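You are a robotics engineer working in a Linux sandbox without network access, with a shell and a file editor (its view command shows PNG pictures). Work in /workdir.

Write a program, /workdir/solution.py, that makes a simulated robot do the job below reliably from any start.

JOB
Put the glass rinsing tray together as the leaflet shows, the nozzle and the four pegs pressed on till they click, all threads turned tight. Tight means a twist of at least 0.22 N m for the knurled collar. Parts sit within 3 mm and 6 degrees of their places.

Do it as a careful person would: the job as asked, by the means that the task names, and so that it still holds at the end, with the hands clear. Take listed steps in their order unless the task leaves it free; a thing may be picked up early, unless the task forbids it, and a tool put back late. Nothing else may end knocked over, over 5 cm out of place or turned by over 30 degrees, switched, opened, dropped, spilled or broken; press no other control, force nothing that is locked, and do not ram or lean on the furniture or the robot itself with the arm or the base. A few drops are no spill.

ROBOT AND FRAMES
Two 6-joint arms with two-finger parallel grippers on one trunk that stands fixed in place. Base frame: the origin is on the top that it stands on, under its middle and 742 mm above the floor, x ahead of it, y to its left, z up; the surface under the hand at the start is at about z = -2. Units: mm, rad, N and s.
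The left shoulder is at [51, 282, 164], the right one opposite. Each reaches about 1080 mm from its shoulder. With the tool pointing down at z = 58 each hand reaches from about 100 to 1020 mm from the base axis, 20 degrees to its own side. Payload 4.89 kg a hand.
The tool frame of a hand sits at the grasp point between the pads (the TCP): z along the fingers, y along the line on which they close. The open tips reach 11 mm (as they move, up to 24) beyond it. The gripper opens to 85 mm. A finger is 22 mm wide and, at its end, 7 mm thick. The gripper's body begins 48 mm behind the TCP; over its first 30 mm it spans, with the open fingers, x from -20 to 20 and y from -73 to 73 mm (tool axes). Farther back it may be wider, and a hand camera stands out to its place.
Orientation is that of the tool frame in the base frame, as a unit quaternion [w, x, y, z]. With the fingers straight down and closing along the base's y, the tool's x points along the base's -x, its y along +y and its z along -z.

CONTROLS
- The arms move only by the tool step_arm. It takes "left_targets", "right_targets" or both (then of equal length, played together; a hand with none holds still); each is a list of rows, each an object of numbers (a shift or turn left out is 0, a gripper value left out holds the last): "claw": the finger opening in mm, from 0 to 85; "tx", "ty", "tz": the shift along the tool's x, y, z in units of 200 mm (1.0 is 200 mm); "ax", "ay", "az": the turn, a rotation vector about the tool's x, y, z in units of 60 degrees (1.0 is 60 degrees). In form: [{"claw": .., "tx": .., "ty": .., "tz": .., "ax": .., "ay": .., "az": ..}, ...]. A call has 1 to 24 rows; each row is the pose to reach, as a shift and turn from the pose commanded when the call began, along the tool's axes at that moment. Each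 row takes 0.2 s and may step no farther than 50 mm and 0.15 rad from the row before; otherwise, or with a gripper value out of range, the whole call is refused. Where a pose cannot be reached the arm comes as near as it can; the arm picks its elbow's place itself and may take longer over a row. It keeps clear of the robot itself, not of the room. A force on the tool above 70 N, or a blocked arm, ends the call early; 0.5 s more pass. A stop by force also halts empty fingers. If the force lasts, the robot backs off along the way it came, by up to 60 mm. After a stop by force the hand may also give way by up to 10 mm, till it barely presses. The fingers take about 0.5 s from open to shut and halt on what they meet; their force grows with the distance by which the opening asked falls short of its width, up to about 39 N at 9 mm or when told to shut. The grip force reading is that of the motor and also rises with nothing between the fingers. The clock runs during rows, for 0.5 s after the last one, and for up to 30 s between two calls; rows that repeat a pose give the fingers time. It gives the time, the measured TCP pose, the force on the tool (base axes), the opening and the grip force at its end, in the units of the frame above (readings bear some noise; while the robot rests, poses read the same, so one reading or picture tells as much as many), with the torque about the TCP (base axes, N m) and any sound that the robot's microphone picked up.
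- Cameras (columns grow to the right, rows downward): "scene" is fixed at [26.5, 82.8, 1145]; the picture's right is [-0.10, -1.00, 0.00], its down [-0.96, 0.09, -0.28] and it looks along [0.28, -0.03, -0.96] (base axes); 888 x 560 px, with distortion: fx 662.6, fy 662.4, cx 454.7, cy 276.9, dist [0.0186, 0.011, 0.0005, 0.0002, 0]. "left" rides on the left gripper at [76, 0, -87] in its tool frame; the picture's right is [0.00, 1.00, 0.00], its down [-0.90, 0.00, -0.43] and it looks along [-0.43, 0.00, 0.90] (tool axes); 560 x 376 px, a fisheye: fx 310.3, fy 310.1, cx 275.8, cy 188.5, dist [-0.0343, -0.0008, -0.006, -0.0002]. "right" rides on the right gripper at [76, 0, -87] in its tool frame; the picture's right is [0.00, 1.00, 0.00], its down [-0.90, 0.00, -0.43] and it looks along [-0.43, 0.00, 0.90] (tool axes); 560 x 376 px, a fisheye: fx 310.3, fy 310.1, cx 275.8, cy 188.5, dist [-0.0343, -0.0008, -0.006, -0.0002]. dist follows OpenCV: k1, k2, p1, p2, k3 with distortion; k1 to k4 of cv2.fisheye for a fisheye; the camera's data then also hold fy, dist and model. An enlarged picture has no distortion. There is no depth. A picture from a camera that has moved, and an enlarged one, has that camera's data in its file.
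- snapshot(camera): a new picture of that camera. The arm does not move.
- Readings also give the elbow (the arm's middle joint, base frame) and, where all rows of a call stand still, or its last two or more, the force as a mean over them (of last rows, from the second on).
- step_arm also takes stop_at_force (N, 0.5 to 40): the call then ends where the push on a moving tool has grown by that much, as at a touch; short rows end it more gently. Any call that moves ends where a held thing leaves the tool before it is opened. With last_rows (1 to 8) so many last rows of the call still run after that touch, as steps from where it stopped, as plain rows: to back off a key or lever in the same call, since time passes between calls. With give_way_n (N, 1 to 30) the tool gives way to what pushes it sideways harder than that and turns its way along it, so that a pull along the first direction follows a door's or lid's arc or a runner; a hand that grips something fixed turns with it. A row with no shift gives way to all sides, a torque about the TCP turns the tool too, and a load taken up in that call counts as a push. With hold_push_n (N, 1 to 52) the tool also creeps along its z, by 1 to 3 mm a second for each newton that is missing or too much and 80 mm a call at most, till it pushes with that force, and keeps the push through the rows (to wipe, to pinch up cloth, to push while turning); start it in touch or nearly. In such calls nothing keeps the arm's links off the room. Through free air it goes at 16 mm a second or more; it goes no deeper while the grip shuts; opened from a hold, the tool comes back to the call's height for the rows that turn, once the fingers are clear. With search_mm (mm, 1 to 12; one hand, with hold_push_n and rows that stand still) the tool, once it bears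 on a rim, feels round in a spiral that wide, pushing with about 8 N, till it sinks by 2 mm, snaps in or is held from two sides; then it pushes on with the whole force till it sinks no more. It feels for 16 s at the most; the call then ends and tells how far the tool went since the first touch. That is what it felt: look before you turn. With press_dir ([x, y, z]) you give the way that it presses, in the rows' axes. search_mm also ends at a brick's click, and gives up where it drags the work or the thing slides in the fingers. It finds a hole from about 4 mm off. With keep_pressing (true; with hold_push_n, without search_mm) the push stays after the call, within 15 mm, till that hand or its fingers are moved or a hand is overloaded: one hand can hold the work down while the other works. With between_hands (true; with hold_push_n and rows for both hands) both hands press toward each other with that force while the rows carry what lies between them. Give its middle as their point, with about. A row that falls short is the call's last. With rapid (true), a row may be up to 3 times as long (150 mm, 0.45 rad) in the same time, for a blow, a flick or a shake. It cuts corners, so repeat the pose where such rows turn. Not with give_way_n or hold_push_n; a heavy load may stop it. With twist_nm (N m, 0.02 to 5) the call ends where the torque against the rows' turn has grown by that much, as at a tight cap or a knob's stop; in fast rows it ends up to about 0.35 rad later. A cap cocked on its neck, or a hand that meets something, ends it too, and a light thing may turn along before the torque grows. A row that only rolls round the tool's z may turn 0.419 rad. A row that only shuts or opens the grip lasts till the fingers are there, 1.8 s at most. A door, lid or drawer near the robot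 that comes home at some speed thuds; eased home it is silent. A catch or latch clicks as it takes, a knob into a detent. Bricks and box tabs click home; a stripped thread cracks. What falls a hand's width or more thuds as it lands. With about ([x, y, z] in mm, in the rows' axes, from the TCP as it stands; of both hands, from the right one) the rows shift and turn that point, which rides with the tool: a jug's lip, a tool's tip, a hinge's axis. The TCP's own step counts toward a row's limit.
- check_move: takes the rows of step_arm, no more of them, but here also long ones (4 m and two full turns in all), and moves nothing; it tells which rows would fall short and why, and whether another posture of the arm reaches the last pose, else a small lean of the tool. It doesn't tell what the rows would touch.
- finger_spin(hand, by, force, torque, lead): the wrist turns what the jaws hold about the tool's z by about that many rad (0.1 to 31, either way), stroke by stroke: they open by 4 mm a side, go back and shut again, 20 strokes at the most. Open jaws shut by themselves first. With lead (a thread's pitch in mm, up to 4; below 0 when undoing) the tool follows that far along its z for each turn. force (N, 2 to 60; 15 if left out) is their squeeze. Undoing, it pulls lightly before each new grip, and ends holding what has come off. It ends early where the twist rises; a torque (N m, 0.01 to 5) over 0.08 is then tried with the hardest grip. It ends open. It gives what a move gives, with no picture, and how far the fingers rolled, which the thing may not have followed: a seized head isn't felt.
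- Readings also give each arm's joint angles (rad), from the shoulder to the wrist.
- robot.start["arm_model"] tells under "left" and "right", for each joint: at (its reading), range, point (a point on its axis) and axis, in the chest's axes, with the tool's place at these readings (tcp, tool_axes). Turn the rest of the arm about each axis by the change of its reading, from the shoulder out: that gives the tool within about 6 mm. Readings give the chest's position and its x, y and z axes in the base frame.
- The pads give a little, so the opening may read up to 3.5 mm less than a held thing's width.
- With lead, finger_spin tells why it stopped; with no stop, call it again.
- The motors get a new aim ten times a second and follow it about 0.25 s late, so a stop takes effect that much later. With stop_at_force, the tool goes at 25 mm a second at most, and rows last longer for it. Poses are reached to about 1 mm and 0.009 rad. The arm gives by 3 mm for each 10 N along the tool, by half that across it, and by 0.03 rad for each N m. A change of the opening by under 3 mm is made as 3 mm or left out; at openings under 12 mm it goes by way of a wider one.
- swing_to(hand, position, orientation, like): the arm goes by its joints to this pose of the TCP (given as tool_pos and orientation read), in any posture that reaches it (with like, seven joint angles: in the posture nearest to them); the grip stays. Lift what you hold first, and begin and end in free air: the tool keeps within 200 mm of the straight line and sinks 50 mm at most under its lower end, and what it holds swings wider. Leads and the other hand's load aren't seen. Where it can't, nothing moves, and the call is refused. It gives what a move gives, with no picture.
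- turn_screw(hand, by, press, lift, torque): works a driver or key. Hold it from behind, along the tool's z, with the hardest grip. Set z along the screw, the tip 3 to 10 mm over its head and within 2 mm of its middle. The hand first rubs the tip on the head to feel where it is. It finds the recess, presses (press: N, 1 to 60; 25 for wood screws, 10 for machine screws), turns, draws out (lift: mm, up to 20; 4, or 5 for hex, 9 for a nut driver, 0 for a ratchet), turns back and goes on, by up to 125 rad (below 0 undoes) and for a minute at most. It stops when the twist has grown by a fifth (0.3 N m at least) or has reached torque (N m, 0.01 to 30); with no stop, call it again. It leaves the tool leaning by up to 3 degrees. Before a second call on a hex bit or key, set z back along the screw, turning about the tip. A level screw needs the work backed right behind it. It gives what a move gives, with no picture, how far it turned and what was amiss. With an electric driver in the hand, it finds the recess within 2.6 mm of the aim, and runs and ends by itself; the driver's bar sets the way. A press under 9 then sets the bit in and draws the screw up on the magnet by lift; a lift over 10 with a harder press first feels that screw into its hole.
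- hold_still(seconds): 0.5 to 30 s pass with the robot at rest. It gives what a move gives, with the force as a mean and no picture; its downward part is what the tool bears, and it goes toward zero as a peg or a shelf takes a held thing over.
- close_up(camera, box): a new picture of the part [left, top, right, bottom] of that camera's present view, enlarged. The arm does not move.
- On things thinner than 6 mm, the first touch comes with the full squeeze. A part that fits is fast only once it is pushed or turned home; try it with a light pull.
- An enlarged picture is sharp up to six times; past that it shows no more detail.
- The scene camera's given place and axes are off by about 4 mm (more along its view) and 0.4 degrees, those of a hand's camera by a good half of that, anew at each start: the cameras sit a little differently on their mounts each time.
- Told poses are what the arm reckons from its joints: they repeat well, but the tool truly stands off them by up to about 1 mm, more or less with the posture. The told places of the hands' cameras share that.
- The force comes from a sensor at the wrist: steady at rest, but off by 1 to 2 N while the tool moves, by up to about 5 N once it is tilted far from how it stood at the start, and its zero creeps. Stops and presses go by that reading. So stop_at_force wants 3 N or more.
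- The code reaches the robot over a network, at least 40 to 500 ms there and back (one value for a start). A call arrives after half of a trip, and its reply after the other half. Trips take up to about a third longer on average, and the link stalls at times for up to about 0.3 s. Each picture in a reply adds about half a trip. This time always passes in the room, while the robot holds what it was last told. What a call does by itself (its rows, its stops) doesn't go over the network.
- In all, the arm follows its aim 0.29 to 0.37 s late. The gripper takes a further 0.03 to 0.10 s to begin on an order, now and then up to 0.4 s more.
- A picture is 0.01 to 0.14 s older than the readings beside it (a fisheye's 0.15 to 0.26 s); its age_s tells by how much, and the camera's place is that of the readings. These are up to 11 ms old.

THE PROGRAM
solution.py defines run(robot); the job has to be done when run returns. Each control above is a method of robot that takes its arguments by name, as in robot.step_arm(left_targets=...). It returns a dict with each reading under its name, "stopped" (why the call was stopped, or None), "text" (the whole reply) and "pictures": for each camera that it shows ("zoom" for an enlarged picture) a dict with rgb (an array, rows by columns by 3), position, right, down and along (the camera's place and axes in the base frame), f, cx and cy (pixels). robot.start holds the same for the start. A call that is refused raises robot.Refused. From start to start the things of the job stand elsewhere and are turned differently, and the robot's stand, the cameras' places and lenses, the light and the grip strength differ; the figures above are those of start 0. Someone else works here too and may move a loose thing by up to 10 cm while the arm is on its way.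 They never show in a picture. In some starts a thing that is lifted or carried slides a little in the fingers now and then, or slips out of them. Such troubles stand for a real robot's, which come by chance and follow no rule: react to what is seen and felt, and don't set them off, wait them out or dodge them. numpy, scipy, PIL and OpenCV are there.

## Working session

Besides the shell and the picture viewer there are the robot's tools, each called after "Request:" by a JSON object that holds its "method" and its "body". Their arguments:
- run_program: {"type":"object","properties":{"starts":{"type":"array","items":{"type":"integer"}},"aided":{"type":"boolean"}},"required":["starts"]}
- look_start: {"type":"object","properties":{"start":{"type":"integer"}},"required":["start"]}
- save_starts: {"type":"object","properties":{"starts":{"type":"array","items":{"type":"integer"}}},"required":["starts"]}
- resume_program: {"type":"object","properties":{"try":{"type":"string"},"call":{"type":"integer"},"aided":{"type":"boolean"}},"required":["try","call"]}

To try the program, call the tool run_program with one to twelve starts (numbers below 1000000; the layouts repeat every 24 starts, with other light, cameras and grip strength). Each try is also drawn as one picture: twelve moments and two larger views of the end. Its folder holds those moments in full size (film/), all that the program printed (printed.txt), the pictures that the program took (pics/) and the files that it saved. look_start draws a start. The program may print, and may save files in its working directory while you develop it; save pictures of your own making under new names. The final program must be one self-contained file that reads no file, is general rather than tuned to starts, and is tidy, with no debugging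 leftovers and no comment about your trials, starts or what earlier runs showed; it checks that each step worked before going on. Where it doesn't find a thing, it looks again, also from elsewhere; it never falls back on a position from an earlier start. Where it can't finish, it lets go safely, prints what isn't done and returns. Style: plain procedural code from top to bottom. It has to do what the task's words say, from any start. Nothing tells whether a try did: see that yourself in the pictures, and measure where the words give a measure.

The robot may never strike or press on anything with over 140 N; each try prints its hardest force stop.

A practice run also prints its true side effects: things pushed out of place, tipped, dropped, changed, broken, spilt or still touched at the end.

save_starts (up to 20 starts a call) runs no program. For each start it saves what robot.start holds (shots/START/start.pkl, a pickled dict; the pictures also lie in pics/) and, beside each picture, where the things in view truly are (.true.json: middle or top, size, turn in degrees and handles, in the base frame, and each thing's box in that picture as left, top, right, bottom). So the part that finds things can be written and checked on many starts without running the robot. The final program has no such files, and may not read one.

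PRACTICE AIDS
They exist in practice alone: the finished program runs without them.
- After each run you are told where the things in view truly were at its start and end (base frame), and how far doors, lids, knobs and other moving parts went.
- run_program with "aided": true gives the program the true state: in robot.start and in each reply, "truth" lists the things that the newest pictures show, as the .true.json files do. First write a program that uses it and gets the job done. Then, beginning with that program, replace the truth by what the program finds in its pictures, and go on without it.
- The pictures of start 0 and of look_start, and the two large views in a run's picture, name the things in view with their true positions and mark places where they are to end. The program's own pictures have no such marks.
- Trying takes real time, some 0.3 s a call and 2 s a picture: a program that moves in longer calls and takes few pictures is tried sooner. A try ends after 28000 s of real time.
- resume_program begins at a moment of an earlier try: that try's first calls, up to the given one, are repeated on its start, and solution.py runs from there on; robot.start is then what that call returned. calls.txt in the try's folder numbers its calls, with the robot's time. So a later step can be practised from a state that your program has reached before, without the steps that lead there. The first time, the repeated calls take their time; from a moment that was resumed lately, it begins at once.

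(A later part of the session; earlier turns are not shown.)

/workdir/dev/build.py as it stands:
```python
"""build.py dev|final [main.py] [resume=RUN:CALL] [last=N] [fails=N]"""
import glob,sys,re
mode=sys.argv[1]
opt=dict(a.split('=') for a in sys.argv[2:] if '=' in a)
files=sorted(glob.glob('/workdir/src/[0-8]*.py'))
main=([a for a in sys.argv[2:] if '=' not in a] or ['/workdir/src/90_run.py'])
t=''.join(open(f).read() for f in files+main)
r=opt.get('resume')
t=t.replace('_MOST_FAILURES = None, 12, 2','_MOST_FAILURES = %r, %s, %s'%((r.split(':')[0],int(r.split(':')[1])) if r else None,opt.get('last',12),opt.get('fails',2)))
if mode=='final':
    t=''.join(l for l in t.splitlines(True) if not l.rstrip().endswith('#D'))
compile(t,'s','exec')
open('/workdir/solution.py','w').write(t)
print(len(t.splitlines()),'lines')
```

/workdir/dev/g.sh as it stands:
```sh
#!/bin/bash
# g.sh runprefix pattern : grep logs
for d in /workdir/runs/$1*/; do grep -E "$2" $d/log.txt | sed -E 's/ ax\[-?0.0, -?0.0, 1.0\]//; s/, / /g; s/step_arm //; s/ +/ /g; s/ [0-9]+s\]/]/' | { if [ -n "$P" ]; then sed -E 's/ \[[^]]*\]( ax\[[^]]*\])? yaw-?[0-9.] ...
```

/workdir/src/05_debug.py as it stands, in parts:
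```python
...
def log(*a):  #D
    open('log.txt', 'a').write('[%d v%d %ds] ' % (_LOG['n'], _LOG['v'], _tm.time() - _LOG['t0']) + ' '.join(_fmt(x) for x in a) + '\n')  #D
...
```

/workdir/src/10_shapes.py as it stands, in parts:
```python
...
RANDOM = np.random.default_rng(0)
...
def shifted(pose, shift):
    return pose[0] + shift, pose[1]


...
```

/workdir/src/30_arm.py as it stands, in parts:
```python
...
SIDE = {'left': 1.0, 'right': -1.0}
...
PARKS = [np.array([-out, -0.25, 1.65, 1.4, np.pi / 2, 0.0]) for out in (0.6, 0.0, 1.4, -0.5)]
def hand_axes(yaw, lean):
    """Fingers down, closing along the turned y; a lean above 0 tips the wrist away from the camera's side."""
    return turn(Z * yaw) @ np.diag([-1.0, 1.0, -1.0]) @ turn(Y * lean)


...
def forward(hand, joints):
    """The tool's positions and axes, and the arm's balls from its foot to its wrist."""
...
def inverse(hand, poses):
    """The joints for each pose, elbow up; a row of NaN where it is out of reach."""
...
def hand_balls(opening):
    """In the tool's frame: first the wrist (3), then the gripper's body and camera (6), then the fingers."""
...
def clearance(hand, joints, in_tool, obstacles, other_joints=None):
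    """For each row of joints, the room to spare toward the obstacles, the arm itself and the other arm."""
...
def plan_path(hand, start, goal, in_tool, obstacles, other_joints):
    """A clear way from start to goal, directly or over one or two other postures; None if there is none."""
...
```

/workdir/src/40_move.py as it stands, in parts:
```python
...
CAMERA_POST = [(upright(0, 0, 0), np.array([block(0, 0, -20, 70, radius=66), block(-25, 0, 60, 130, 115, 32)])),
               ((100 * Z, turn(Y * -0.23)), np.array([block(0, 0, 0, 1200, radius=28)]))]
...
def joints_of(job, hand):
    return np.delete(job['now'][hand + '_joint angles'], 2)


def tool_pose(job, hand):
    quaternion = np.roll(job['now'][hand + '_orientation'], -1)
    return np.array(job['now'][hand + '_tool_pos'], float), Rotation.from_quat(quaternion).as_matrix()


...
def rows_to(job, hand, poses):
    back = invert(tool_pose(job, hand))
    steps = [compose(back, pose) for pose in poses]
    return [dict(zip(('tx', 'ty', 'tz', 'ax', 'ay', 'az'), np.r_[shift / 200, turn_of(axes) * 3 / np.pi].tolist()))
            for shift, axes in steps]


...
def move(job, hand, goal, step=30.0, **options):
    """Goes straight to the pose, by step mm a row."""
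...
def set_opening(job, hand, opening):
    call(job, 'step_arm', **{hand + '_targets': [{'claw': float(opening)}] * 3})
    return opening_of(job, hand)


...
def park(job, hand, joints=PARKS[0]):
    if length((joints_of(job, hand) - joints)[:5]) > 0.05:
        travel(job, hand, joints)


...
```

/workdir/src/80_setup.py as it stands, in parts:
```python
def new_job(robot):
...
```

Request:
{"method": "run_program", "body": {"starts": [5,9,12,1,6,19], "aided": true}}

```text
start 5: the program ran to its end; ended at 372 s after 233 calls; force stops 0; side effects: none; picture: runs/018_start5/film.png
truly, at the start (base frame, mm): rinser pan middle [258.0, 49.0, 19.0], turned -15.0 degrees; drain strainer middle [470.0, 116.0, 2.0], turned -15.0 degrees; valve stem middle [410.0, -438.0, 34.0], turned -100.0 degrees; red seal middle [169.0, -109.0, -4.0], turned 139.0 degrees; black rinser star middle [349.0, -184.0, -2.0], turned 25.0 degrees; drip grid middle [310.0, 251.0, 14.0], turned -81.0 degrees; drip grid middle [315.0, 421.0, 14.0], turned 41.0 degrees; knurled collar middle [542.0, -283.0, 4.0], turned -84.0 degrees; spray nozzle middle [448.0, 386.0, 2.0], turned 165.0 degrees; blue glass peg middle [360.0, -313.0, 1.0], turned 42.0 degrees; blue glass peg middle [225.0, -237.0, 1.0], turned 32.0 degrees; blue glass peg middle [470.0, -283.0, 1.0], turned -137.0 degrees; blue glass peg middle [520.0, -412.0, 1.0], turned 22.0 degrees; leaflet middle [618.0, -8.0, 124.0], turned -88.0 degrees; stem holder middle [410.0, -438.0, 2.0], turned -100.0 degrees
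truly, at the end (base frame, mm): 
At the seal: the seal is not in the fingers
At the seal: there is no clear way for the arm
At the seal: the seal is not in the fingers
Not done: seal, collar, star, nozzle, grid, grid, peg, peg, peg, peg

start 9: the program ran to its end; ended at 1113 s after 692 calls; force stops 0; side effects: none; picture: runs/018_start9/film.png
truly, at the start (base frame, mm): rinser pan middle [253.0, 21.0, 26.0], turned -168.0 degrees; drain strainer middle [384.0, 224.0, 9.0], turned -85.0 degrees; valve stem middle [291.0, -404.0, 41.0], turned -88.0 degrees; black rinser star middle [525.0, -314.0, 5.0], turned -164.0 degrees; drip grid middle [119.0, 230.0, 21.0], turned -33.0 degrees; drip grid middle [310.0, 391.0, 21.0], turned -30.0 degrees; knurled collar middle [149.0, -179.0, 11.0], turned -47.0 degrees; spray nozzle middle [238.0, 266.0, 9.0], turned 17.0 degrees; blue glass peg middle [235.0, -203.0, 8.0], turned -110.0 degrees; blue glass peg middle [433.0, -121.0, 8.0], turned 91.0 degrees; blue glass peg middle [402.0, -334.0, 8.0], turned -20.0 degrees; blue glass peg middle [389.0, -214.0, 8.0], turned -38.0 degrees; leaflet middle [604.0, -2.0, 131.0], turned -88.0 degrees; stem holder middle [291.0, -404.0, 9.0], turned -88.0 degrees
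truly, at the end (base frame, mm): rinser pan middle [252.0, 23.0, 26.0], turned -169.0 degrees; drain strainer middle [267.0, 25.0, 21.0], turned -119.0 degrees; black rinser star middle [158.0, 5.0, 64.0], turned -109.0 degrees; drip grid middle [267.0, 26.0, 33.0], turned 10.0 degrees; drip grid middle [358.0, 43.0, 33.0], turned -169.0 degrees; knurled collar middle [158.0, 4.0, 35.0], turned -54.0 degrees; spray nozzle middle [158.0, 5.0, 84.0], turned 13.0 degrees; blue glass peg middle [368.0, -3.0, 74.0], turned 146.0 degrees; blue glass peg middle [276.0, -21.0, 74.0], turned -154.0 degrees; blue glass peg middle [349.0, 91.0, 74.0], turned 175.0 degrees; blue glass peg middle [258.0, 73.0, 74.0], turned -170.0 degrees; stem holder middle [291.0, -404.0, 9.0], turned -88.0 degrees
At the peg: the arm stopped on its way: stopped in row 3 (left hand): the held thing left the tool; the commanded pose is now the measured one

start 12: the program crashed; ended at 775 s after 484 calls; force stops 0; side effects: gr grid1 is still touched; picture: runs/018_start12/film.png
truly, at the start (base frame, mm): rinser pan middle [257.0, 64.0, 25.0], turned -161.0 degrees; drain strainer middle [262.0, 247.0, 8.0], turned -62.0 degrees; valve stem middle [398.0, -384.0, 40.0], turned -79.0 degrees; red seal middle [428.0, -187.0, 2.0], turned -73.0 degrees; black rinser star middle [136.0, -271.0, 5.0], turned 55.0 degrees; drip grid middle [499.0, 342.0, 21.0], turned -69.0 degrees; drip grid middle [197.0, 431.0, 21.0], turned -173.0 degrees; knurled collar middle [557.0, -333.0, 10.0], turned 89.0 degrees; spray nozzle middle [301.0, 359.0, 8.0], turned -130.0 degrees; blue glass peg middle [303.0, -221.0, 8.0], turned 141.0 degrees; blue glass peg middle [334.0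, -119.0, 8.0], turned -93.0 degrees; blue glass peg middle [319.0, -377.0, 8.0], turned -17.0 degrees; blue glass peg middle [469.0, -338.0, 8.0], turned 150.0 degrees; leaflet middle [567.0, 22.0, 130.0], turned -82.0 degrees; stem holder middle [398.0, -384.0, 9.0], turned -79.0 degrees
truly, at the end (base frame, mm): rinser pan middle [256.0, 63.0, 25.0], turned -160.0 degrees; drain strainer middle [271.0, 68.0, 20.0], turned -87.0 degrees; red seal middle [165.0, 30.0, 36.0], turned -24.0 degrees; black rinser star middle [166.0, 30.0, 63.0], turned 80.0 degrees; drip grid middle [357.0, 99.0, 33.0], turned -161.0 degrees; drip grid middle [197.0, 431.0, 120.0], turned -173.0 degrees; knurled collar middle [166.0, 30.0, 34.0], turned 144.0 degrees; spray nozzle middle [166.0, 29.0, 84.0], turned 160.0 degrees; blue glass peg middle [303.0, -221.0, 8.0], turned 141.0 degrees; blue glass peg middle [334.0, -119.0, 8.0], turned -93.0 degrees; blue glass peg middle [319.0, -377.0, 8.0], turned -17.0 degrees; blue glass peg middle [469.0, -338.0, 8.0], turned 150.0 degrees
At the grid: the arm stopped on its way: stopped in row 5 (left hand): the held thing left the tool; the commanded pose is now the measured one
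At the grid: there is no clear way for the arm
At the grid: there is no clear way for the arm
At the grid: there is no clear way for the arm
Traceback (most recent call last):
  File "solution.py", line 1448, in run
    park(job, hand)
    ~~~~^^^^^^^^^^^
  File "solution.py", line 608, in park
    travel(job, hand, joints)
    ~~~~~~^^^^^^^^^^^^^^^^^^^
  File "solution.py", line 599, in travel
    raise RuntimeError('the arm stopped on its way: %s' % job['now']['stopped'])
RuntimeError: the arm stopped on its way: None

start 1: the program ran to its end; ended at 1363 s after 772 calls; force stops 0; side effects: none; picture: runs/018_start1/film.png
truly, at the start (base frame, mm): rinser pan middle [235.0, -132.0, 26.0], turned 165.0 degrees; drain strainer middle [438.0, 319.0, 9.0], turned -90.0 degrees; valve stem middle [353.0, -511.0, 41.0], turned -74.0 degrees; red seal middle [457.0, -491.0, 3.0], turned 134.0 degrees; black rinser star middle [300.0, -346.0, 6.0], turned -140.0 degrees; drip grid middle [245.0, 202.0, 22.0], turned -87.0 degrees; drip grid middle [262.0, 401.0, 22.0], turned 167.0 degrees; knurled collar middle [521.0, -538.0, 11.0], turned 134.0 degrees; spray nozzle middle [417.0, 243.0, 9.0], turned 85.0 degrees; blue glass peg middle [152.0, -319.0, 9.0], turned 16.0 degrees; blue glass peg middle [486.0, -317.0, 9.0], turned 168.0 degrees; blue glass peg middle [420.0, -311.0, 9.0], turned 160.0 degrees; blue glass peg middle [573.0, -450.0, 9.0], turned 172.0 degrees; leaflet middle [580.0, 8.0, 131.0], turned -88.0 degrees; stem holder middle [353.0, -511.0, 10.0], turned -74.0 degrees
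truly, at the end (base frame, mm): rinser pan middle [235.0, -133.0, 26.0], turned 165.0 degrees; drain strainer middle [249.0, -137.0, 21.0], turned -149.0 degrees; valve stem middle [142.0, -108.0, 47.0], turned 14.0 degrees; red seal middle [142.0, -108.0, 37.0], turned -151.0 degrees; black rinser star middle [142.0, -108.0, 64.0], turned -76.0 degrees; drip grid middle [340.0, -161.0, 34.0], turned 165.0 degrees; drip grid middle [250.0, -137.0, 34.0], turned 165.0 degrees; knurled collar middle [142.0, -108.0, 35.0], turned -155.0 degrees; spray nozzle middle [142.0, -108.0, 83.0], turned 24.0 degrees; blue glass peg middle [152.0, -319.0, 9.0], turned 16.0 degrees; blue glass peg middle [351.0, -115.0, 74.0], turned -31.0 degrees; blue glass peg middle [379.0, -155.0, 48.0], turned 46.0 degrees; blue glass peg middle [327.0, -208.0, 74.0], turned -135.0 degrees; stem holder middle [353.0, -511.0, 10.0], turned -74.0 degrees
At the peg: the peg is not on its seat
At the peg: the peg was not found
At the peg: no hand can bring the peg
At the peg: no hand can bring the peg
At the peg: no hand can bring the peg
Not done: peg, peg

start 6: the program ran to its end; ended at 903 s after 564 calls; force stops 0; side effects: none; picture: runs/018_start6/film.png
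truly, at the start (base frame, mm): rinser pan middle [247.0, 82.0, 19.0], turned 174.0 degrees; drain strainer middle [441.0, 310.0, 2.0], turned -110.0 degrees; valve stem middle [412.0, -189.0, 34.0], turned -96.0 degrees; red seal middle [167.0, -322.0, -4.0], turned -32.0 degrees; black rinser star middle [84.0, -146.0, -1.0], turned -54.0 degrees; drip grid middle [311.0, 263.0, 15.0], turned -81.0 degrees; drip grid middle [339.0, 536.0, 15.0], turned 168.0 degrees; knurled collar middle [596.0, -166.0, 4.0], turned -141.0 degrees; spray nozzle middle [498.0, 493.0, 2.0], turned 45.0 degrees; blue glass peg middle [426.0, -283.0, 2.0], turned -128.0 degrees; blue glass peg middle [445.0, -61.0, 2.0], turned 165.0 degrees; blue glass peg middle [281.0, -114.0, 2.0], turned -80.0 degrees; blue glass peg middle [328.0, -369.0, 2.0], turned -91.0 degrees; leaflet middle [610.0, 178.0, 124.0], turned -99.0 degrees; stem holder middle [412.0, -189.0, 3.0], turned -96.0 degrees
truly, at the end (base frame, mm): rinser pan middle [246.0, 81.0, 19.0], turned 174.0 degrees; drain strainer middle [261.0, 80.0, 14.0], turned -147.0 degrees; valve stem middle [150.0, 91.0, 40.0], turned -33.0 degrees; red seal middle [151.0, 91.0, 30.0], turned -39.0 degrees; black rinser star middle [150.0, 91.0, 57.0], turned -66.0 degrees; drip grid middle [354.0, 70.0, 27.0], turned 173.0 degrees; drip grid middle [261.0, 80.0, 27.0], turned -7.0 degrees; knurled collar middle [150.0, 92.0, 28.0], turned -91.0 degrees; spray nozzle middle [150.0, 91.0, 76.0], turned -37.0 degrees; blue glass peg middle [358.0, 117.0, 68.0], turned 157.0 degrees; blue glass peg middle [445.0, -61.0, 2.0], turned 165.0 degrees; blue glass peg middle [281.0, -115.0, 2.0], turned -79.0 degrees; blue glass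 peg middle [328.0, -369.0, 2.0], turned -91.0 degrees
At the peg: the peg is not in the fingers
At the peg: the peg is not in the fingers
At the peg: the peg is not in the fingers
Not done: peg, peg, peg

start 19: the program ran to its end; ended at 1206 s after 702 calls; force stops 0; side effects: none; picture: runs/018_start19/film.png
truly, at the start (base frame, mm): rinser pan middle [276.0, -39.0, 26.0], turned -95.0 degrees; drain strainer middle [429.0, -12.0, 9.0], turned -168.0 degrees; valve stem middle [423.0, -486.0, 41.0], turned -91.0 degrees; red seal middle [449.0, -377.0, 3.0], turned 160.0 degrees; black rinser star middle [197.0, -279.0, 6.0], turned -95.0 degrees; drip grid middle [187.0, 227.0, 22.0], turned -102.0 degrees; drip grid middle [386.0, 306.0, 22.0], turned -30.0 degrees; knurled collar middle [420.0, -226.0, 11.0], turned 105.0 degrees; spray nozzle middle [525.0, 282.0, 9.0], turned 57.0 degrees; blue glass peg middle [217.0, -450.0, 9.0], turned 46.0 degrees; blue glass peg middle [437.0, -110.0, 9.0], turned -29.0 degrees; blue glass peg middle [250.0, -582.0, 9.0], turned -81.0 degrees; blue glass peg middle [367.0, -330.0, 9.0], turned -144.0 degrees; leaflet middle [642.0, -97.0, 131.0], turned -94.0 degrees; stem holder middle [423.0, -486.0, 10.0], turned -91.0 degrees
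truly, at the end (base frame, mm): rinser pan middle [274.0, -39.0, 26.0], turned -95.0 degrees; drain strainer middle [276.0, -24.0, 21.0], turned 172.0 degrees; valve stem middle [265.0, -135.0, 47.0], turned -37.0 degrees; red seal middle [266.0, -135.0, 37.0], turned -162.0 degrees; black rinser star middle [265.0, -135.0, 65.0], turned -96.0 degrees; drip grid middle [276.0, -25.0, 34.0], turned -95.0 degrees; drip grid middle [284.0, 69.0, 34.0], turned -95.0 degrees; knurled collar middle [266.0, -135.0, 35.0], turned 96.0 degrees; spray nozzle middle [265.0, -135.0, 84.0], turned 7.0 degrees; blue glass peg middle [236.0, 72.0, 74.0], turned 145.0 degrees; blue glass peg middle [331.0, 64.0, 75.0], turned -140.0 degrees; blue glass peg middle [323.0, -29.0, 75.0], turned -110.0 degrees; blue glass peg middle [228.0, -20.0, 74.0], turned 122.0 degrees; stem holder middle [423.0, -486.0, 10.0], turned -91.0 degrees
```

```bash
cd /workdir; P=1 dev/g.sh 018 'pressed (n|p)|BUILT (n|p)|leaning|slid|TROUBLE' | sed -E 's/ yaw -?[0-9.]+$//; s/ v[0-9]+//'
```

```text
1 [136] slid stem 0.73 [-3.1 -0.08 -0.68] [-0.08 3.05 0.0] ERR [0.1 -0.4 -1.2] tilt 0
1 [403] pressed nozzle 16.0 [-0.12 -0.14 0.23] 1 [0.0 0.0 0.0]
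1 [410] BUILT nozzle ERR [1.0 0.0 -0.8] tilt 1
1 [506] leaning peg 0.18 ERR [-30.8 45.8 31.3] tilt 95
1 [508] TROUBLE peg the peg is not on its seat
1 [588] TROUBLE peg the peg was not found
1 [689] slid peg 0.75 [0.09 -0.46 0.97] [0.52 1.7 -0.02] ERR [0.5 1.2 1.5] tilt 1
1 [700] leaning peg 0.78 ERR [1.3 0.3 -2.8] tilt 7
1 [711] pressed peg 22.8 [-0.33 0.11 -0.61] 1 [-3.27 -6.82 -0.0]
1 [718] BUILT peg ERR [1.9 0.4 0.8] tilt 1
1 [738] slid peg 0.7 [1.1 -0.33 -0.45] [-0.75 -1.96 -0.03] ERR [0.9 -0.3 -0.7] tilt 1
1 [749] leaning peg 0.78 ERR [-1.4 0.6 -3.2] tilt 1
1 [758] pressed peg 12.2 [-0.68 0.06 0.28] 1 [-3.23 -0.21 0.0]
1 [765] BUILT peg ERR [1.0 0.5 0.3] tilt 2
1 [765] TROUBLE peg no hand can bring the peg
1 [767] TROUBLE peg no hand can bring the peg
1 [769] TROUBLE peg no hand can bring the peg
12 [136] slid stem 0.84 [-2.26 -0.16 -0.79] [0.03 2.54 -0.0] ERR [-0.5 -0.7 -0.8] tilt 0
12 [404] pressed nozzle 14.2 [-0.1 -0.3 2.09] 1 [0.0 0.0 0.0]
12 [411] BUILT nozzle ERR [-0.1 0.9 -2.6] tilt 0
12 [427] TROUBLE grid the arm stopped on its way: stopped in row 5 (left hand): the held thing left the tool; the commanded pose is now the measured one
12 [479] TROUBLE grid there is no clear way for the arm
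12 [481] TROUBLE grid there is no clear way for the arm
12 [483] TROUBLE grid there is no clear way for the arm
19 [404] pressed nozzle 17.3 [0.13 -0.1 0.87] 1 [0.0 0.0 0.0]
19 [411] BUILT nozzle ERR [0.5 0.2 -1.4] tilt 1
19 [442] slid grid 0.86 [0.14 -0.25 -5.87] [-0.3 -0.48 0.12] ERR [0.4 -0.0 0.1] tilt 1
19 [518] leaning peg 0.7 ERR [0.9 -0.1 -4.2] tilt 3
19 [529] pressed peg 17.4 [-0.4 -0.69 -1.25] 1 [1.63 2.2 0.0]
19 [536] BUILT peg ERR [0.6 0.4 0.6] tilt 0
19 [558] slid peg 0.7 [0.46 -0.23 -0.33] [-0.39 -1.01 -0.01] ERR [0.3 0.0 0.3] tilt 1
19 [569] leaning peg 0.82 ERR [2.3 -0.5 1.7] tilt 1
19 [576] pressed peg 11.7 [-0.45 -0.62 -0.89] 1 [1.26 -0.39 -0.0]
19 [583] BUILT peg ERR [1.4 -0.4 -0.1] tilt 2
19 [615] leaning peg 0.76 ERR [0.9 -0.4 -1.7] tilt 1
19 [624] pressed peg 16.0 [-0.21 0.06 -0.25] 1 [1.38 -0.28 0.0]
19 [631] BUILT peg ERR [0.1 -0.1 0.4] tilt 0
19 [684] leaning peg 0.77 ERR [-0.0 -0.7 -1.6] tilt 3
19 [693] pressed peg 14.8 [0.49 -0.32 -0.48] 1 [-3.15 2.63 0.0]
19 [700] BUILT peg ERR [0.9 -0.0 -0.4] tilt 1
5 [194] TROUBLE seal the seal is not in the fingers
5 [212] TROUBLE seal there is no clear way for the arm
5 [232] TROUBLE seal the seal is not in the fingers
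6 [136] slid stem 0.69 [-0.59 -0.22 -2.75] [0.18 0.96 -0.0] ERR [-1.1 -0.6 -0.3] tilt 0
6 [402] pressed nozzle 16.1 [0.14 -0.1 -0.65] 1 [0.0 0.0 0.0]
6 [409] BUILT nozzle ERR [0.1 2.1 0.3] tilt 1
6 [505] BUILT peg ERR [-1.0 1.5 -1.3] tilt 0
6 [521] TROUBLE peg the peg is not in the fingers
6 [541] TROUBLE peg the peg is not in the fingers
6 [562] TROUBLE peg the peg is not in the fingers
9 [414] pressed nozzle 14.8 [0.03 0.18 1.88] 1 [0.0 0.0 0.0]
9 [421] BUILT nozzle ERR [0.6 -0.7 -2.6] tilt 1
9 [507] slid peg 0.8 [0.5 0.3 -0.42] [-0.16 -1.01 -0.01] ERR [0.2 -0.1 -1.1] tilt 1
9 [518] leaning peg 0.78 ERR [0.2 1.2 -3.4] tilt 3
9 [528] pressed peg 17.0 [0.21 0.0 -0.41] 1 [-1.11 -2.26 0.0]
9 [535] BUILT peg ERR [0.8 -0.3 -0.3] tilt 1
9 [557] slid peg 0.79 [1.71 -0.07 -0.63] [0.21 -4.31 0.02] ERR [-0.4 -0.4 -0.9] tilt 1
9 [568] leaning peg 0.82 ERR [1.0 0.3 -2.5] tilt 2
9 [578] pressed peg 17.3 [-0.7 -0.25 -0.46] 1 [-0.91 -1.23 0.0]
9 [585] BUILT peg ERR [0.2 -0.5 0.1] tilt 0
9 [613] TROUBLE peg the arm stopped on its way: stopped in row 3 (left hand): the held thing left the tool; the commanded pose is now the measured one
9 [623] leaning peg 0.79 ERR [0.1 0.1 -1.8] tilt 1
9 [633] pressed peg 18.7 [-0.13 0.23 -0.91] 1 [-0.3 -1.89 0.0]
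9 [640] BUILT peg ERR [1.1 0.1 0.2] tilt 1
9 [673] leaning peg 0.82 ERR [0.8 0.5 -2.9] tilt 5
9 [683] pressed peg 17.8 [0.29 -0.87 -0.24] 1 [-1.37 5.16 0.0]
9 [690] BUILT peg ERR [0.9 -0.2 0.1] tilt 1
```

```bash
cd /workdir && cat > dev/lg.sh <<'E'
#!/bin/bash
# lg.sh run [from] [to] [all]
awk -v a=${2:-0} -v b=${3:-99999} '{n=substr($1,2)+0; if(n>=a&&n<=b)print}' /workdir/runs/$1/log.txt | { if [ -z "$4" ]; then grep -v '    \. '; else cat; fi; } | grep -v '=====' | sed -E "s/ ax\[-?0.0, -?0.0, 1.0\]//; s/, / /g; s/step_arm //; s/ +/ /g; s/ [0-9]+s\]/]/; s/the force on the tool changed by.*/touch/; s/; the commanded pose is now the measured one//; s/\{'stop_at_force': ([0-9]+)\}/g\1/" | { if [ -z "$T" ]; then sed -E 's/ T \[[^]]*\]//'; else cat; fi; } | cut -c1-${W:-200}
E
dev/lg.sh 018_start5 184 213 a; dev/lg.sh 018_start5 226 233 a; echo; dev/lg.sh 018_start6 505 523 a;  dev/lg.sh 018_start6 538 541 a; dev/lg.sh 018_start6 559 562 a
```

```text
[184 v52] confirm seal [169.0 -107.99 -8.3] yaw0.0 0.94 moved [-0.33 -0.05 0.0] ERR [-0.0 1.0 -0.1] tilt 0 yaw 139.0
[185 v52] . left 3 [162.2 -96.0 238.2] F [0.0 -0.3 0.3] w 43.5 0.1
[186 v52] . left 5 [169.0 -108.1 72.5] F [-0.6 -0.3 0.2] w 43.5 0.2
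[188 v53] confirm seal [169.28 -108.49 -8.3] yaw0.0 0.8 moved [0.28 -0.5 0.0] ERR [0.3 0.5 -0.1] tilt 0 yaw 139.0
[189 v53] . left 1 [169.1 -108.2 61.7] F [-0.3 -0.6 0.5] w 43.5 0.0
[190 v53] . left 9 g8 [169.1 -109.1 17.5] F [-0.7 -0.5 0.6] w 43.5 0.1
[191 v53] . left 3 [169.1 -109.1 17.4] F [-0.4 -0.7 0.3] w 22.7 0.0
[192 v53] . left 5 [168.7 -108.8 67.5] F [-0.1 -0.1 0.4] w 22.7 0.0
[194 v54] TROUBLE seal the seal is not in the fingers
[197 v55] . left 7 [168.8 -108.7 142.1] F [-0.3 0.0 -0.4] w 22.7 0.0
[198 v55] . right 1 [450.3 -524.2 411.1] F [0.6 -0.1 -0.7] w 85.1 0.1
[199 v55] . left 20 [457.0 514.7 394.5] F [0.6 -0.3 0.6] w 22.7 0.0
[200 v55] . left 1 [451.0 524.8 401.2] F [0.1 -0.4 0.1] w 22.7 0.1
[201 v55] . right 14 [150.3 -140.2 322.9] F [0.4 -0.6 -0.3] w 85.1 0.1
[203 v56] found seal [86.9 -60.32 -8.3] yaw0.0 0.96 ERR [-0.1 0.7 -0.1] tilt 0 yaw 130.0
[203 v56] plan seal 10.86 left [0.5 -0.25 1.65 1.4 1.57 0.0] [2.38 -8.89 26.25] ax[-0.183 0.683 -0.707] yaw105.0
[204 v56] . right 5 [330.3 -119.3 400.5] F [0.3 -0.1 -0.3] w 85.1 0.1
[205 v56] . left 3 [451.0 524.8 401.0] F [0.0 -0.5 -0.1] w 84.8 0.0
[206 v56] . left 14 [245.4 58.9 261.9] F [-0.2 -0.2 0.2] w 84.8 0.1
[208 v57] confirm pan [257.97 49.52 -8.31] yaw-15.3 0.88 moved [-0.07 0.29 -0.11] ERR [-0.0 0.5 0.2] tilt 0 yaw -15.0
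[209 v57] . left 6 [72.4 -59.2 238.6] F [0.1 -0.5 0.4] w 84.8 0.0
[211 v58] confirm seal [87.09 -60.95 -8.3] yaw0.0 0.94 moved [0.2 -0.63 0.0] ERR [0.1 0.1 -0.1] tilt 0 yaw 130.0
[212 v58] . left 3 [71.9 -59.3 238.9] F [-0.1 0.3 0.2] w 44.8 0.0
[212 v58] TROUBLE seal there is no clear way for the arm
[213 v58] . left 1 [71.9 -59.3 249.3] F [0.0 -0.5 -0.3] w 44.8 0.1
[226 v61] confirm seal [87.17 -60.69 -8.3] yaw0.0 0.69 moved [0.24 -0.05 0.0] ERR [0.2 0.3 -0.1] tilt 0 yaw 130.0
[227 v61] . right 1 [116.3 -89.7 49.7] F [1.9 -1.5 -1.8] w 44.5 0.1
[228 v61] . right 10 g8 [93.9 -67.3 17.9] F [1.9 -1.8 -2.1] w 44.5 0.1
[229 v61] . right 3 [93.9 -67.4 18.0] F [2.1 -2.9 -0.1] w 23.7 7.3
[230 v61] . right 5 [93.6 -67.8 68.1] F [1.7 -1.0 -2.2] w 22.7 0.2
[230 v61] ! stopped in row 5 (right hand): the held thing left the tool | 
[232 v62] TROUBLE seal the seal is not in the fingers
[233 v62] . right 19 [449.7 -524.7 401.1] F [0.0 -0.3 -0.5] w 22.7 0.0

[505 v103] confirm peg [357.24 117.98 31.19] yaw69.5 0.73 moved [0.24 -0.49 0.0] ERR [-0.8 1.0 -1.3] tilt 0 yaw 157.0
[505 v103] BUILT peg [357.0 118.46 31.19] yaw174.5 ERR [-1.0 1.5 -1.3] tilt 0 yaw 157.0
[505 v103] plan peg 4.75 right [-0.6 -0.25 1.65 1.4 1.57 0.0] [-15.86 0.0 26.44] ax[0.766 0.0 -0.643] yaw180.0
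[505 v103] plan peg 10.34 left [-0.0 -0.25 1.65 1.4 1.57 0.0] [-15.97 0.0 17.52] ax[0.985 -0.0 -0.174] yaw-0.0
[505 v103] plan peg 4.04 right [-0.6 -0.25 1.65 1.4 1.57 0.0] [-14.62 0.0 27.79] ax[0.669 0.0 -0.743] yaw180.0
[506 v103] . right 3 [243.1 65.1 260.4] F [0.5 0.3 1.0] w 85.2 0.2
[507 v103] . right 1 [242.4 66.8 262.7] F [0.4 0.6 1.1] w 85.2 0.1
[509 v104] confirm pan [244.8 80.76 -8.74] yaw174.5 0.89 moved [-0.09 -0.32 0.07] ERR [-1.2 -0.2 -0.2] tilt 0 yaw 174.0
[510 v104] . right 5 [271.8 -125.4 246.4] F [0.3 0.3 1.0] w 85.2 0.1
[512 v105] confirm peg [315.48 -107.65 5.09] ax[-0.981 -0.178 -0.075] yaw10.3 0.61 moved [0.14 -0.86 0.0] ERR [-0.4 0.0 0.4] tilt 94 yaw -80.0
[513 v105] . right 3 [272.0 -125.3 246.2] F [0.1 0.3 1.2] w 41.9 0.1
[514 v105] . right 20 [258.5 -104.6 96.0] F [2.4 3.5 1.0] w 41.9 0.1
[515 v105] . right 3 [244.3 -120.2 51.2] F [1.8 3.5 0.6] w 41.9 0.2
[517 v106] confirm peg [315.17 -107.79 5.09] ax[-0.98 -0.184 -0.075] yaw10.6 0.73 moved [-0.3 -0.15 0.0] ERR [-0.6 -0.3 0.4] tilt 94 yaw -80.0
[518 v106] . right 1 [251.2 -119.7 44.9] F [2.0 3.2 0.8] w 41.9 0.0
[519 v106] . right 10 g8 [270.1 -116.5 30.2] F [2.2 3.2 1.0] w 41.9 0.0
[519 v106] ! None | right hand out of reach approached as far as the arm can: row 6 (row 6: the arm would meet the robot's body; short by 3.0 mm and 0.0 rad)
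[520 v106] . right 3 [270.0 -116.5 30.3] F [2.0 3.2 1.0] w 12.1 0.1
[521 v106] . right 5 [270.3 -116.6 80.8] F [2.0 3.0 0.1] w 12.1 0.1
[521 v106] TROUBLE peg the peg is not in the fingers
[522 v106] . left 1 [450.0 523.9 411.1] F [-0.3 0.0 -0.3] w 85.2 0.1
[523 v106] . right 6 [270.2 -116.2 142.0] F [1.9 3.1 0.3] w 12.1 0.0
[538 v110] . right 1 [252.3 -119.9 44.1] F [2.1 3.2 0.8] w 41.9 0.0
[539 v110] . right 9 g8 [265.3 -117.1 34.4] F [1.6 3.0 0.9] w 41.9 0.0
[539 v110] ! None | right hand out of reach approached as far as the arm can: row 4 (row 4: the arm would meet the robot's body; short by 3.0 mm and 0.0 rad)
[540 v110] . right 3 [265.2 -117.1 34.4] F [1.7 2.7 0.7] w 12.1 0.0
[541 v110] . right 5 [265.0 -117.1 84.5] F [1.7 2.7 0.2] w 12.1 0.0
[541 v110] TROUBLE peg the peg is not in the fingers
[559 v114] . right 1 [252.3 -120.4 45.2] F [2.1 3.3 0.8] w 41.9 0.0
[560 v114] . right 9 g8 [264.7 -117.3 35.2] F [2.0 3.3 0.2] w 41.9 0.1
[560 v114] ! None | right hand out of reach approached as far as the arm can: row 4 (row 4: the arm would meet the robot's body; short by 4.0 mm and 0.0 rad)
[561 v114] . right 3 [264.7 -117.4 35.2] F [2.0 3.4 0.3] w 12.1 0.0
[562 v114] . right 5 [264.8 -117.8 85.2] F [2.3 3.0 0.1] w 12.1 0.1
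[562 v114] TROUBLE peg the peg is not in the fingers
```

```bash
cd /workdir && dev/lg.sh 018_start1 484 508 a; echo; dev/lg.sh 018_start12 424 434 a; dev/lg.sh 018_start12 465 484 a | tail -12; echo; dev/lg.sh 018_start9 607 614 a
```

```text
[485 v99] confirm peg [409.09 -343.91 11.41] ax[0.343 0.936 -0.075] yaw-110.1 0.84 moved [-0.05 0.99 0.0] ERR [1.3 0.3 -0.3] tilt 94 yaw 160.0
[486 v99] . right 1 [430.9 -283.9 51.8] F [0.6 1.1 2.1] w 42.4 0.0
[487 v99] . right 9 g8 [419.3 -316.5 23.0] F [0.6 1.2 2.5] w 42.4 0.1
[488 v99] . right 3 [419.4 -316.5 23.1] F [0.8 1.3 3.0] w 23.9 43.4
[489 v99] . right 5 [419.3 -316.4 73.7] F [0.3 1.0 2.0] w 23.9 43.6
[490 v99] . right 20 [440.0 -146.4 180.9] F [1.6 0.0 -0.2] w 23.9 43.5
[491 v99] . right 7 [349.0 -101.5 107.2] F [-0.2 0.0 1.3] w 23.9 43.9
[493 v100] confirm pan [235.55 -132.63 -1.81] yaw164.7 0.85 moved [-0.77 0.03 -0.91] ERR [0.5 0.4 -0.3] tilt 0 yaw 165.0
[495 v101] held peg [352.71 -114.97 78.87] ax[0.002 0.0 1.0] yaw-74.9 0.74 ERR [-0.2 0.0 -0.6] tilt 2 yaw 15.0
[496 v101] . right 1 [349.1 -101.5 93.3] F [0.2 0.2 2.0] w 23.9 44.2
[497 v101] . right 17 g5 [348.6 -100.9 75.7] F [0.5 0.2 2.4] w 23.9 44.0
[497 v101] ! stopped in row 11 (right hand): touch
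[497 v101] lowered peg [-107.58 -48.45 49.17]
[498 v101] . right 3 [348.6 -100.9 75.8] F [0.2 0.0 2.4] w 35.7 0.0
[499 v101] . right 5 [348.3 -101.1 141.8] F [0.5 0.1 1.6] w 35.7 0.0
[500 v101] . right 3 [348.3 -101.0 141.6] F [0.4 0.2 1.6] w 0.0 35.9
[501 v101] . right 10 [352.2 -114.7 163.4] F [0.3 -0.5 0.0] w 0.0 35.3
[503 v102] confirm pan [235.81 -132.7 -2.13] yaw164.8 0.9 moved [0.27 -0.07 -0.32] ERR [0.8 0.3 -0.6] tilt 0 yaw 165.0
[504 v102] . right 1 [353.0 -114.9 153.8] F [0.2 -0.4 -0.3] w 0.0 35.8
[506 v103] leaning peg [348.4 -113.06 44.04] ax[-0.006 0.11 0.994] yaw-75.2 0.18 ERR [-30.8 45.8 31.3] tilt 95 yaw 46.0
[507 v103] . right 1 [353.5 -114.8 154.1] F [-0.4 -0.3 0.2] w 0.0 35.7
[508 v103] . right 11 g4 [351.7 -114.3 126.5] F [0.0 0.2 -0.8] w 0.0 36.0
[508 v103] TROUBLE peg the peg is not on its seat

[424 v85] . left 9 g8 [499.6 342.0 52.9] F [-0.2 0.1 0.1] w 23.9 0.0
[425 v85] . left 3 [499.6 342.0 53.1] F [-0.9 0.1 0.2] w 6.0 35.0
[426 v85] . left 5 [499.6 342.0 103.0] F [-0.5 0.2 -1.6] w 6.0 34.8
[427 v85] . left 20 [498.3 328.4 296.1] F [-0.7 0.0 -0.6] w 0.0 29.1
[427 v85] ! stopped in row 5 (left hand): the held thing left the tool | heard: thud
[427 v85] TROUBLE grid the arm stopped on its way: stopped in row 5 (left hand): the held thing left the tool
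[428 v85] . left 3 [498.4 328.2 296.2] F [-0.9 0.3 -0.9] w 14.0 0.0
[429 v85] . left 1 [498.2 328.2 306.0] F [-0.3 0.1 -1.0] w 14.0 0.1
[430 v85] . right 1 [449.1 -524.2 410.1] F [-0.4 -0.1 0.4] w 84.8 0.1
[431 v85] . left 1 [464.2 315.9 328.4] F [-0.8 0.4 -0.7] w 14.0 0.1
[433 v86] found grid [513.04 354.33 -2.2] yaw-64.9 1.0 ERR [0.0 -0.7 -0.2] tilt 0 yaw -65.0
[433 v86] plan grid 16.23 right [0.5 -0.25 1.65 1.4 1.57 0.0] [-0.0 -9.51 56.06] ax[0.0 0.707 -0.707] yaw90.0
[433 v86] plan grid 3.49 left [-0.6 -0.25 1.65 1.4 1.57 0.0] [-0.0 -0.01 55.45] ax[0.0 0.0 -1.0] yaw-90.0
[434 v86] . left 3 [464.2 315.8 328.3] F [-0.9 0.5 -1.0] w 85.3 0.1
[477 v95] . right 9 g8 [197.9 422.4 54.2] F [0.9 0.5 1.5] w 23.9 0.0
[478 v95] . right 3 [197.8 422.4 54.2] F [0.9 0.4 1.6] w 6.0 34.9
[479 v95] . right 5 [201.3 422.4 103.6] F [7.4 1.4 -4.2] w 7.3 36.2
[479 v95] TROUBLE grid there is no clear way for the arm
[480 v95] . left 1 [330.3 120.2 410.5] F [-0.6 0.4 -0.8] w 85.3 0.2
[481 v95] . right 4 [197.7 422.4 148.1] F [0.2 -0.2 0.5] w 6.0 34.7
[481 v95] TROUBLE grid there is no clear way for the arm
[482 v95] . left 1 [330.3 120.2 419.9] F [-0.2 0.5 -1.0] w 85.3 0.2
[483 v95] . right 1 [197.9 422.5 158.0] F [0.8 0.6 0.3] w 6.0 35.0
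[483 v95] TROUBLE grid there is no clear way for the arm
[484 v95] . left 11 [464.2 425.4 405.3] F [0.0 0.6 -0.3] w 85.3 0.0
[484 v95] ! None | left hand out of reach approached as far as the arm can: row 9 (row 9: the arm would meet the other arm; short by 40.0 mm and 0.105 rad)

[607 v119] held peg [258.03 72.92 79.06] ax[0.003 -0.002 1.0] yaw100.9 0.73 ERR [1.1 -0.2 0.6] tilt 1 yaw -169.0
[608 v119] . left 1 [261.1 56.6 88.0] F [-2.8 0.8 0.7] w 23.9 51.0
[609 v119] . left 17 g5 [260.9 56.3 71.8] F [-2.9 -0.6 0.4] w 23.9 50.7
[609 v119] ! stopped in row 10 (left hand): touch
[609 v119] lowered peg [-14.62 -47.45 50.77]
[610 v119] . left 3 [261.2 56.3 72.7] F [-3.0 -0.5 0.1] w 35.6 0.1
[611 v119] . left 5 [261.1 56.4 136.4] F [-2.7 0.1 -0.2] w 35.6 0.0
[612 v119] . left 3 [261.3 56.3 137.1] F [-2.7 0.0 2.6] w 0.0 41.1
[613 v119] . left 13 [258.8 62.3 185.8] F [-2.5 -0.3 -0.1] w 0.0 41.4
[613 v119] ! stopped in row 3 (left hand): the held thing left the tool | 
[613 v119] TROUBLE peg the arm stopped on its way: stopped in row 3 (left hand): the held thing left the tool
[614 v119] . left 3 [259.2 62.5 186.1] F [-2.4 -0.2 -0.2] w 14.0 0.1
```

```bash
cd /workdir && cat > /tmp/m.py <<'E'

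def run(robot):
    job=new_job(robot)
    log(robot.start['arm_model']['right'])
    for hand in SIDE:
        pose = tool_pose(job, hand)
        move(job, hand, shifted(pose, Z * max(340 - pose[0][2], 1)))
    out=[]
    hand='right'
    for rest in (0,1,3):
        park(job,'right');park(job,'left',PARKS[rest])
        q0=joints_of(job,hand);oj=joints_of(job,'left')
        for what in (('post','own','other') if rest==0 else ('other',)):
            c={'post':np.array([0,0,0.]),'own':np.array([60,-420,0.]),'other':np.array([60,420,0.])}[what]
            for op in (42,):
                set_opening(job,hand,op);n=0
                for _ in range(4000):
                    if n>=(110 if what!='other' else 30): break
                    a=RANDOM.uniform(-1.4,1.4);d=np.array([np.cos(a),np.sin(a),0])
                    A=hand_axes(RANDOM.uniform(0,6.3),RANDOM.choice([0,0,.3,-.3,.6,-.6,.8,-.8,1.0]));z=RANDOM.choice([20,20,50,90])
                    P=[(c+d*r+Z*z,A) for r in np.arange(520,40,-8.0)]
                    J=inverse(hand,P);cl=clearance(hand,J,hand_balls(op),CAMERA_POST,oj)
                    if cl[0]<25: continue
                    i=max(int(np.argmax(cl<25))-4,0)
                    path=plan_path(hand,q0,J[i],hand_balls(op),CAMERA_POST,oj)
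                    if path is None: continue
                    W=list(zip(*forward(hand,path[np.linspace(0,len(path)-1,8).astype(int)[1:]])[:2]))+P[i+1:i+18]
                    try: r=robot.check_move(right_targets=rows_to(job,hand,W))
                    except robot.Refused as e: log('ref',e);continue
                    out.append((what,rest,op,oj,W,r['text']));n+=1
    _pk.dump(out,open('probe.pkl','wb'))
E
python3 dev/build.py dev /tmp/m.py
```

```text
1375 lines
```

Request:
{"method": "run_program", "body": {"starts": [6], "aided": true}}

```text
start 6: the program ran to its end; ended at 64 s after 321 calls; force stops 0; side effects: none; picture: runs/019_start6/film.png
truly, at the start (base frame, mm): rinser pan middle [247.0, 82.0, 19.0], turned 174.0 degrees; drain strainer middle [441.0, 310.0, 2.0], turned -110.0 degrees; valve stem middle [412.0, -189.0, 34.0], turned -96.0 degrees; red seal middle [167.0, -322.0, -4.0], turned -32.0 degrees; black rinser star middle [84.0, -146.0, -1.0], turned -54.0 degrees; drip grid middle [311.0, 263.0, 15.0], turned -81.0 degrees; drip grid middle [339.0, 536.0, 15.0], turned 168.0 degrees; knurled collar middle [596.0, -166.0, 4.0], turned -141.0 degrees; spray nozzle middle [498.0, 493.0, 2.0], turned 45.0 degrees; blue glass peg middle [426.0, -283.0, 2.0], turned -128.0 degrees; blue glass peg middle [445.0, -61.0, 2.0], turned 165.0 degrees; blue glass peg middle [281.0, -114.0, 2.0], turned -80.0 degrees; blue glass peg middle [328.0, -369.0, 2.0], turned -91.0 degrees; leaflet middle [610.0, 178.0, 124.0], turned -99.0 degrees; stem holder middle [412.0, -189.0, 3.0], turned -96.0 degrees
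truly, at the end (base frame, mm): rinser pan middle [247.0, 82.0, 19.0], turned 174.0 degrees; drain strainer middle [441.0, 310.0, 2.0], turned -110.0 degrees; valve stem middle [412.0, -189.0, 34.0], turned -96.0 degrees; red seal middle [167.0, -322.0, -4.0], turned -32.0 degrees; black rinser star middle [84.0, -146.0, -1.0], turned -54.0 degrees; drip grid middle [311.0, 263.0, 15.0], turned -81.0 degrees; drip grid middle [339.0, 536.0, 15.0], turned 168.0 degrees; knurled collar middle [596.0, -166.0, 4.0], turned -141.0 degrees; spray nozzle middle [498.0, 493.0, 2.0], turned 45.0 degrees; blue glass peg middle [426.0, -283.0, 2.0], turned -128.0 degrees; blue glass peg middle [445.0, -61.0, 2.0], turned 165.0 degrees; blue glass peg middle [281.0, -114.0, 2.0], turned -80.0 degrees; blue glass peg middle [328.0, -369.0, 2.0], turned -91.0 degrees; leaflet middle [610.0, 178.0, 124.0], turned -99.0 degrees
```

```bash
cd /workdir && head -1 runs/019*/log.txt | cut -c1-1300; grep -c ref runs/019*/log.txt; python3 -c "
import pickle
o=pickle.load(open('runs/019_start6/probe.pkl','rb'));print(len(o))
for i in (0,1,115,116,225): print(o[i][0],o[i][-1][:700],'\n')"
```

```text
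[0 v0 0s] {'at': [-0.20944, -0.17191, 0.0, 1.91672, 1.74219, 1.56975, -0.20979], 'range': [[-2.96706, 2.96706], [-1.65806, 1.95477], [0.0, 0.0], [0.03491, 2.86234], [-1.15192, 4.76475], [-2.96706, 2.96706], [-3.05433, 3.05433]], 'point': [[60.0, -420.0, 0.0], [88.7, -285.0, 0.0], [88.7, -285.0, 0.0], [-9.6, -398.0, 418.8], [368.0, -478.3, 350.9], [394.4, -354.1, 350.9], [492.0, -374.7, 250.7]], 'axis': [[0.0, 0.0, 1.0], [0.2079, 0.9781, 0.0], [0.0, 0.0, 0.0], [0.2079, 0.9781, 0.0], [-0.2079, -0.9781, 0.0], [-0.9781, 0.2079, 0.0025], [-0.0023, 0.0015, -1.0]], 'slides': [False, False, False, False, False, False, False], 'tcp': [491.7, -374.5, 108.6], 'tool_axes': [[-1.0, -0.0004, 0.0023], [-0.0004, 1.0, 0.0015], [-0.0023, 0.0015, -1.0]]}
0
310
post right hand would fall short: row 19, 20 (row 19: the arm would meet the robot's body; short by 4.0 mm and 0.0 rad; no clear posture reaches the last pose from here) 

post right hand would fall short: row 20, 21, 22, 23, 24 (row 20: the arm would meet the robot's body; short by 9.0 mm and 0.0 rad; no clear posture reaches the last pose from here) 

own right hand would fall short: row 13, 14, 15, 16, 17, 18, 19, 20, 21, 22, 23, 24 (row 13: the arm would meet the robot's body; short by 6.0 mm and 0.0 rad; no clear posture reaches the last pose from here) 

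own right hand would fall short: row 13, 14, 15, 16, 17, 18, 19, 20, 21, 22, 23, 24 (row 13: the arm would meet the robot's body; short by 10.0 mm and 0.0 rad; no clear posture reaches the last pose from here; it does with the tool turned by [0.436, -0.035, 0.297] rad about the base axes) 

other right hand would fall short: row 7, 8, 9, 10, 11, 12, 13, 14, 15, 16, 17, 18, 19, 20, 21, 22, 23, 24 (row 7: joint 6 at its end (1 is at the shoulder); short by 32.0 mm and 0.89 rad; no clear posture reaches the last pose from here; it does with the tool turned by [0.105, 0.506, 0.0] rad about the base axes) 
```

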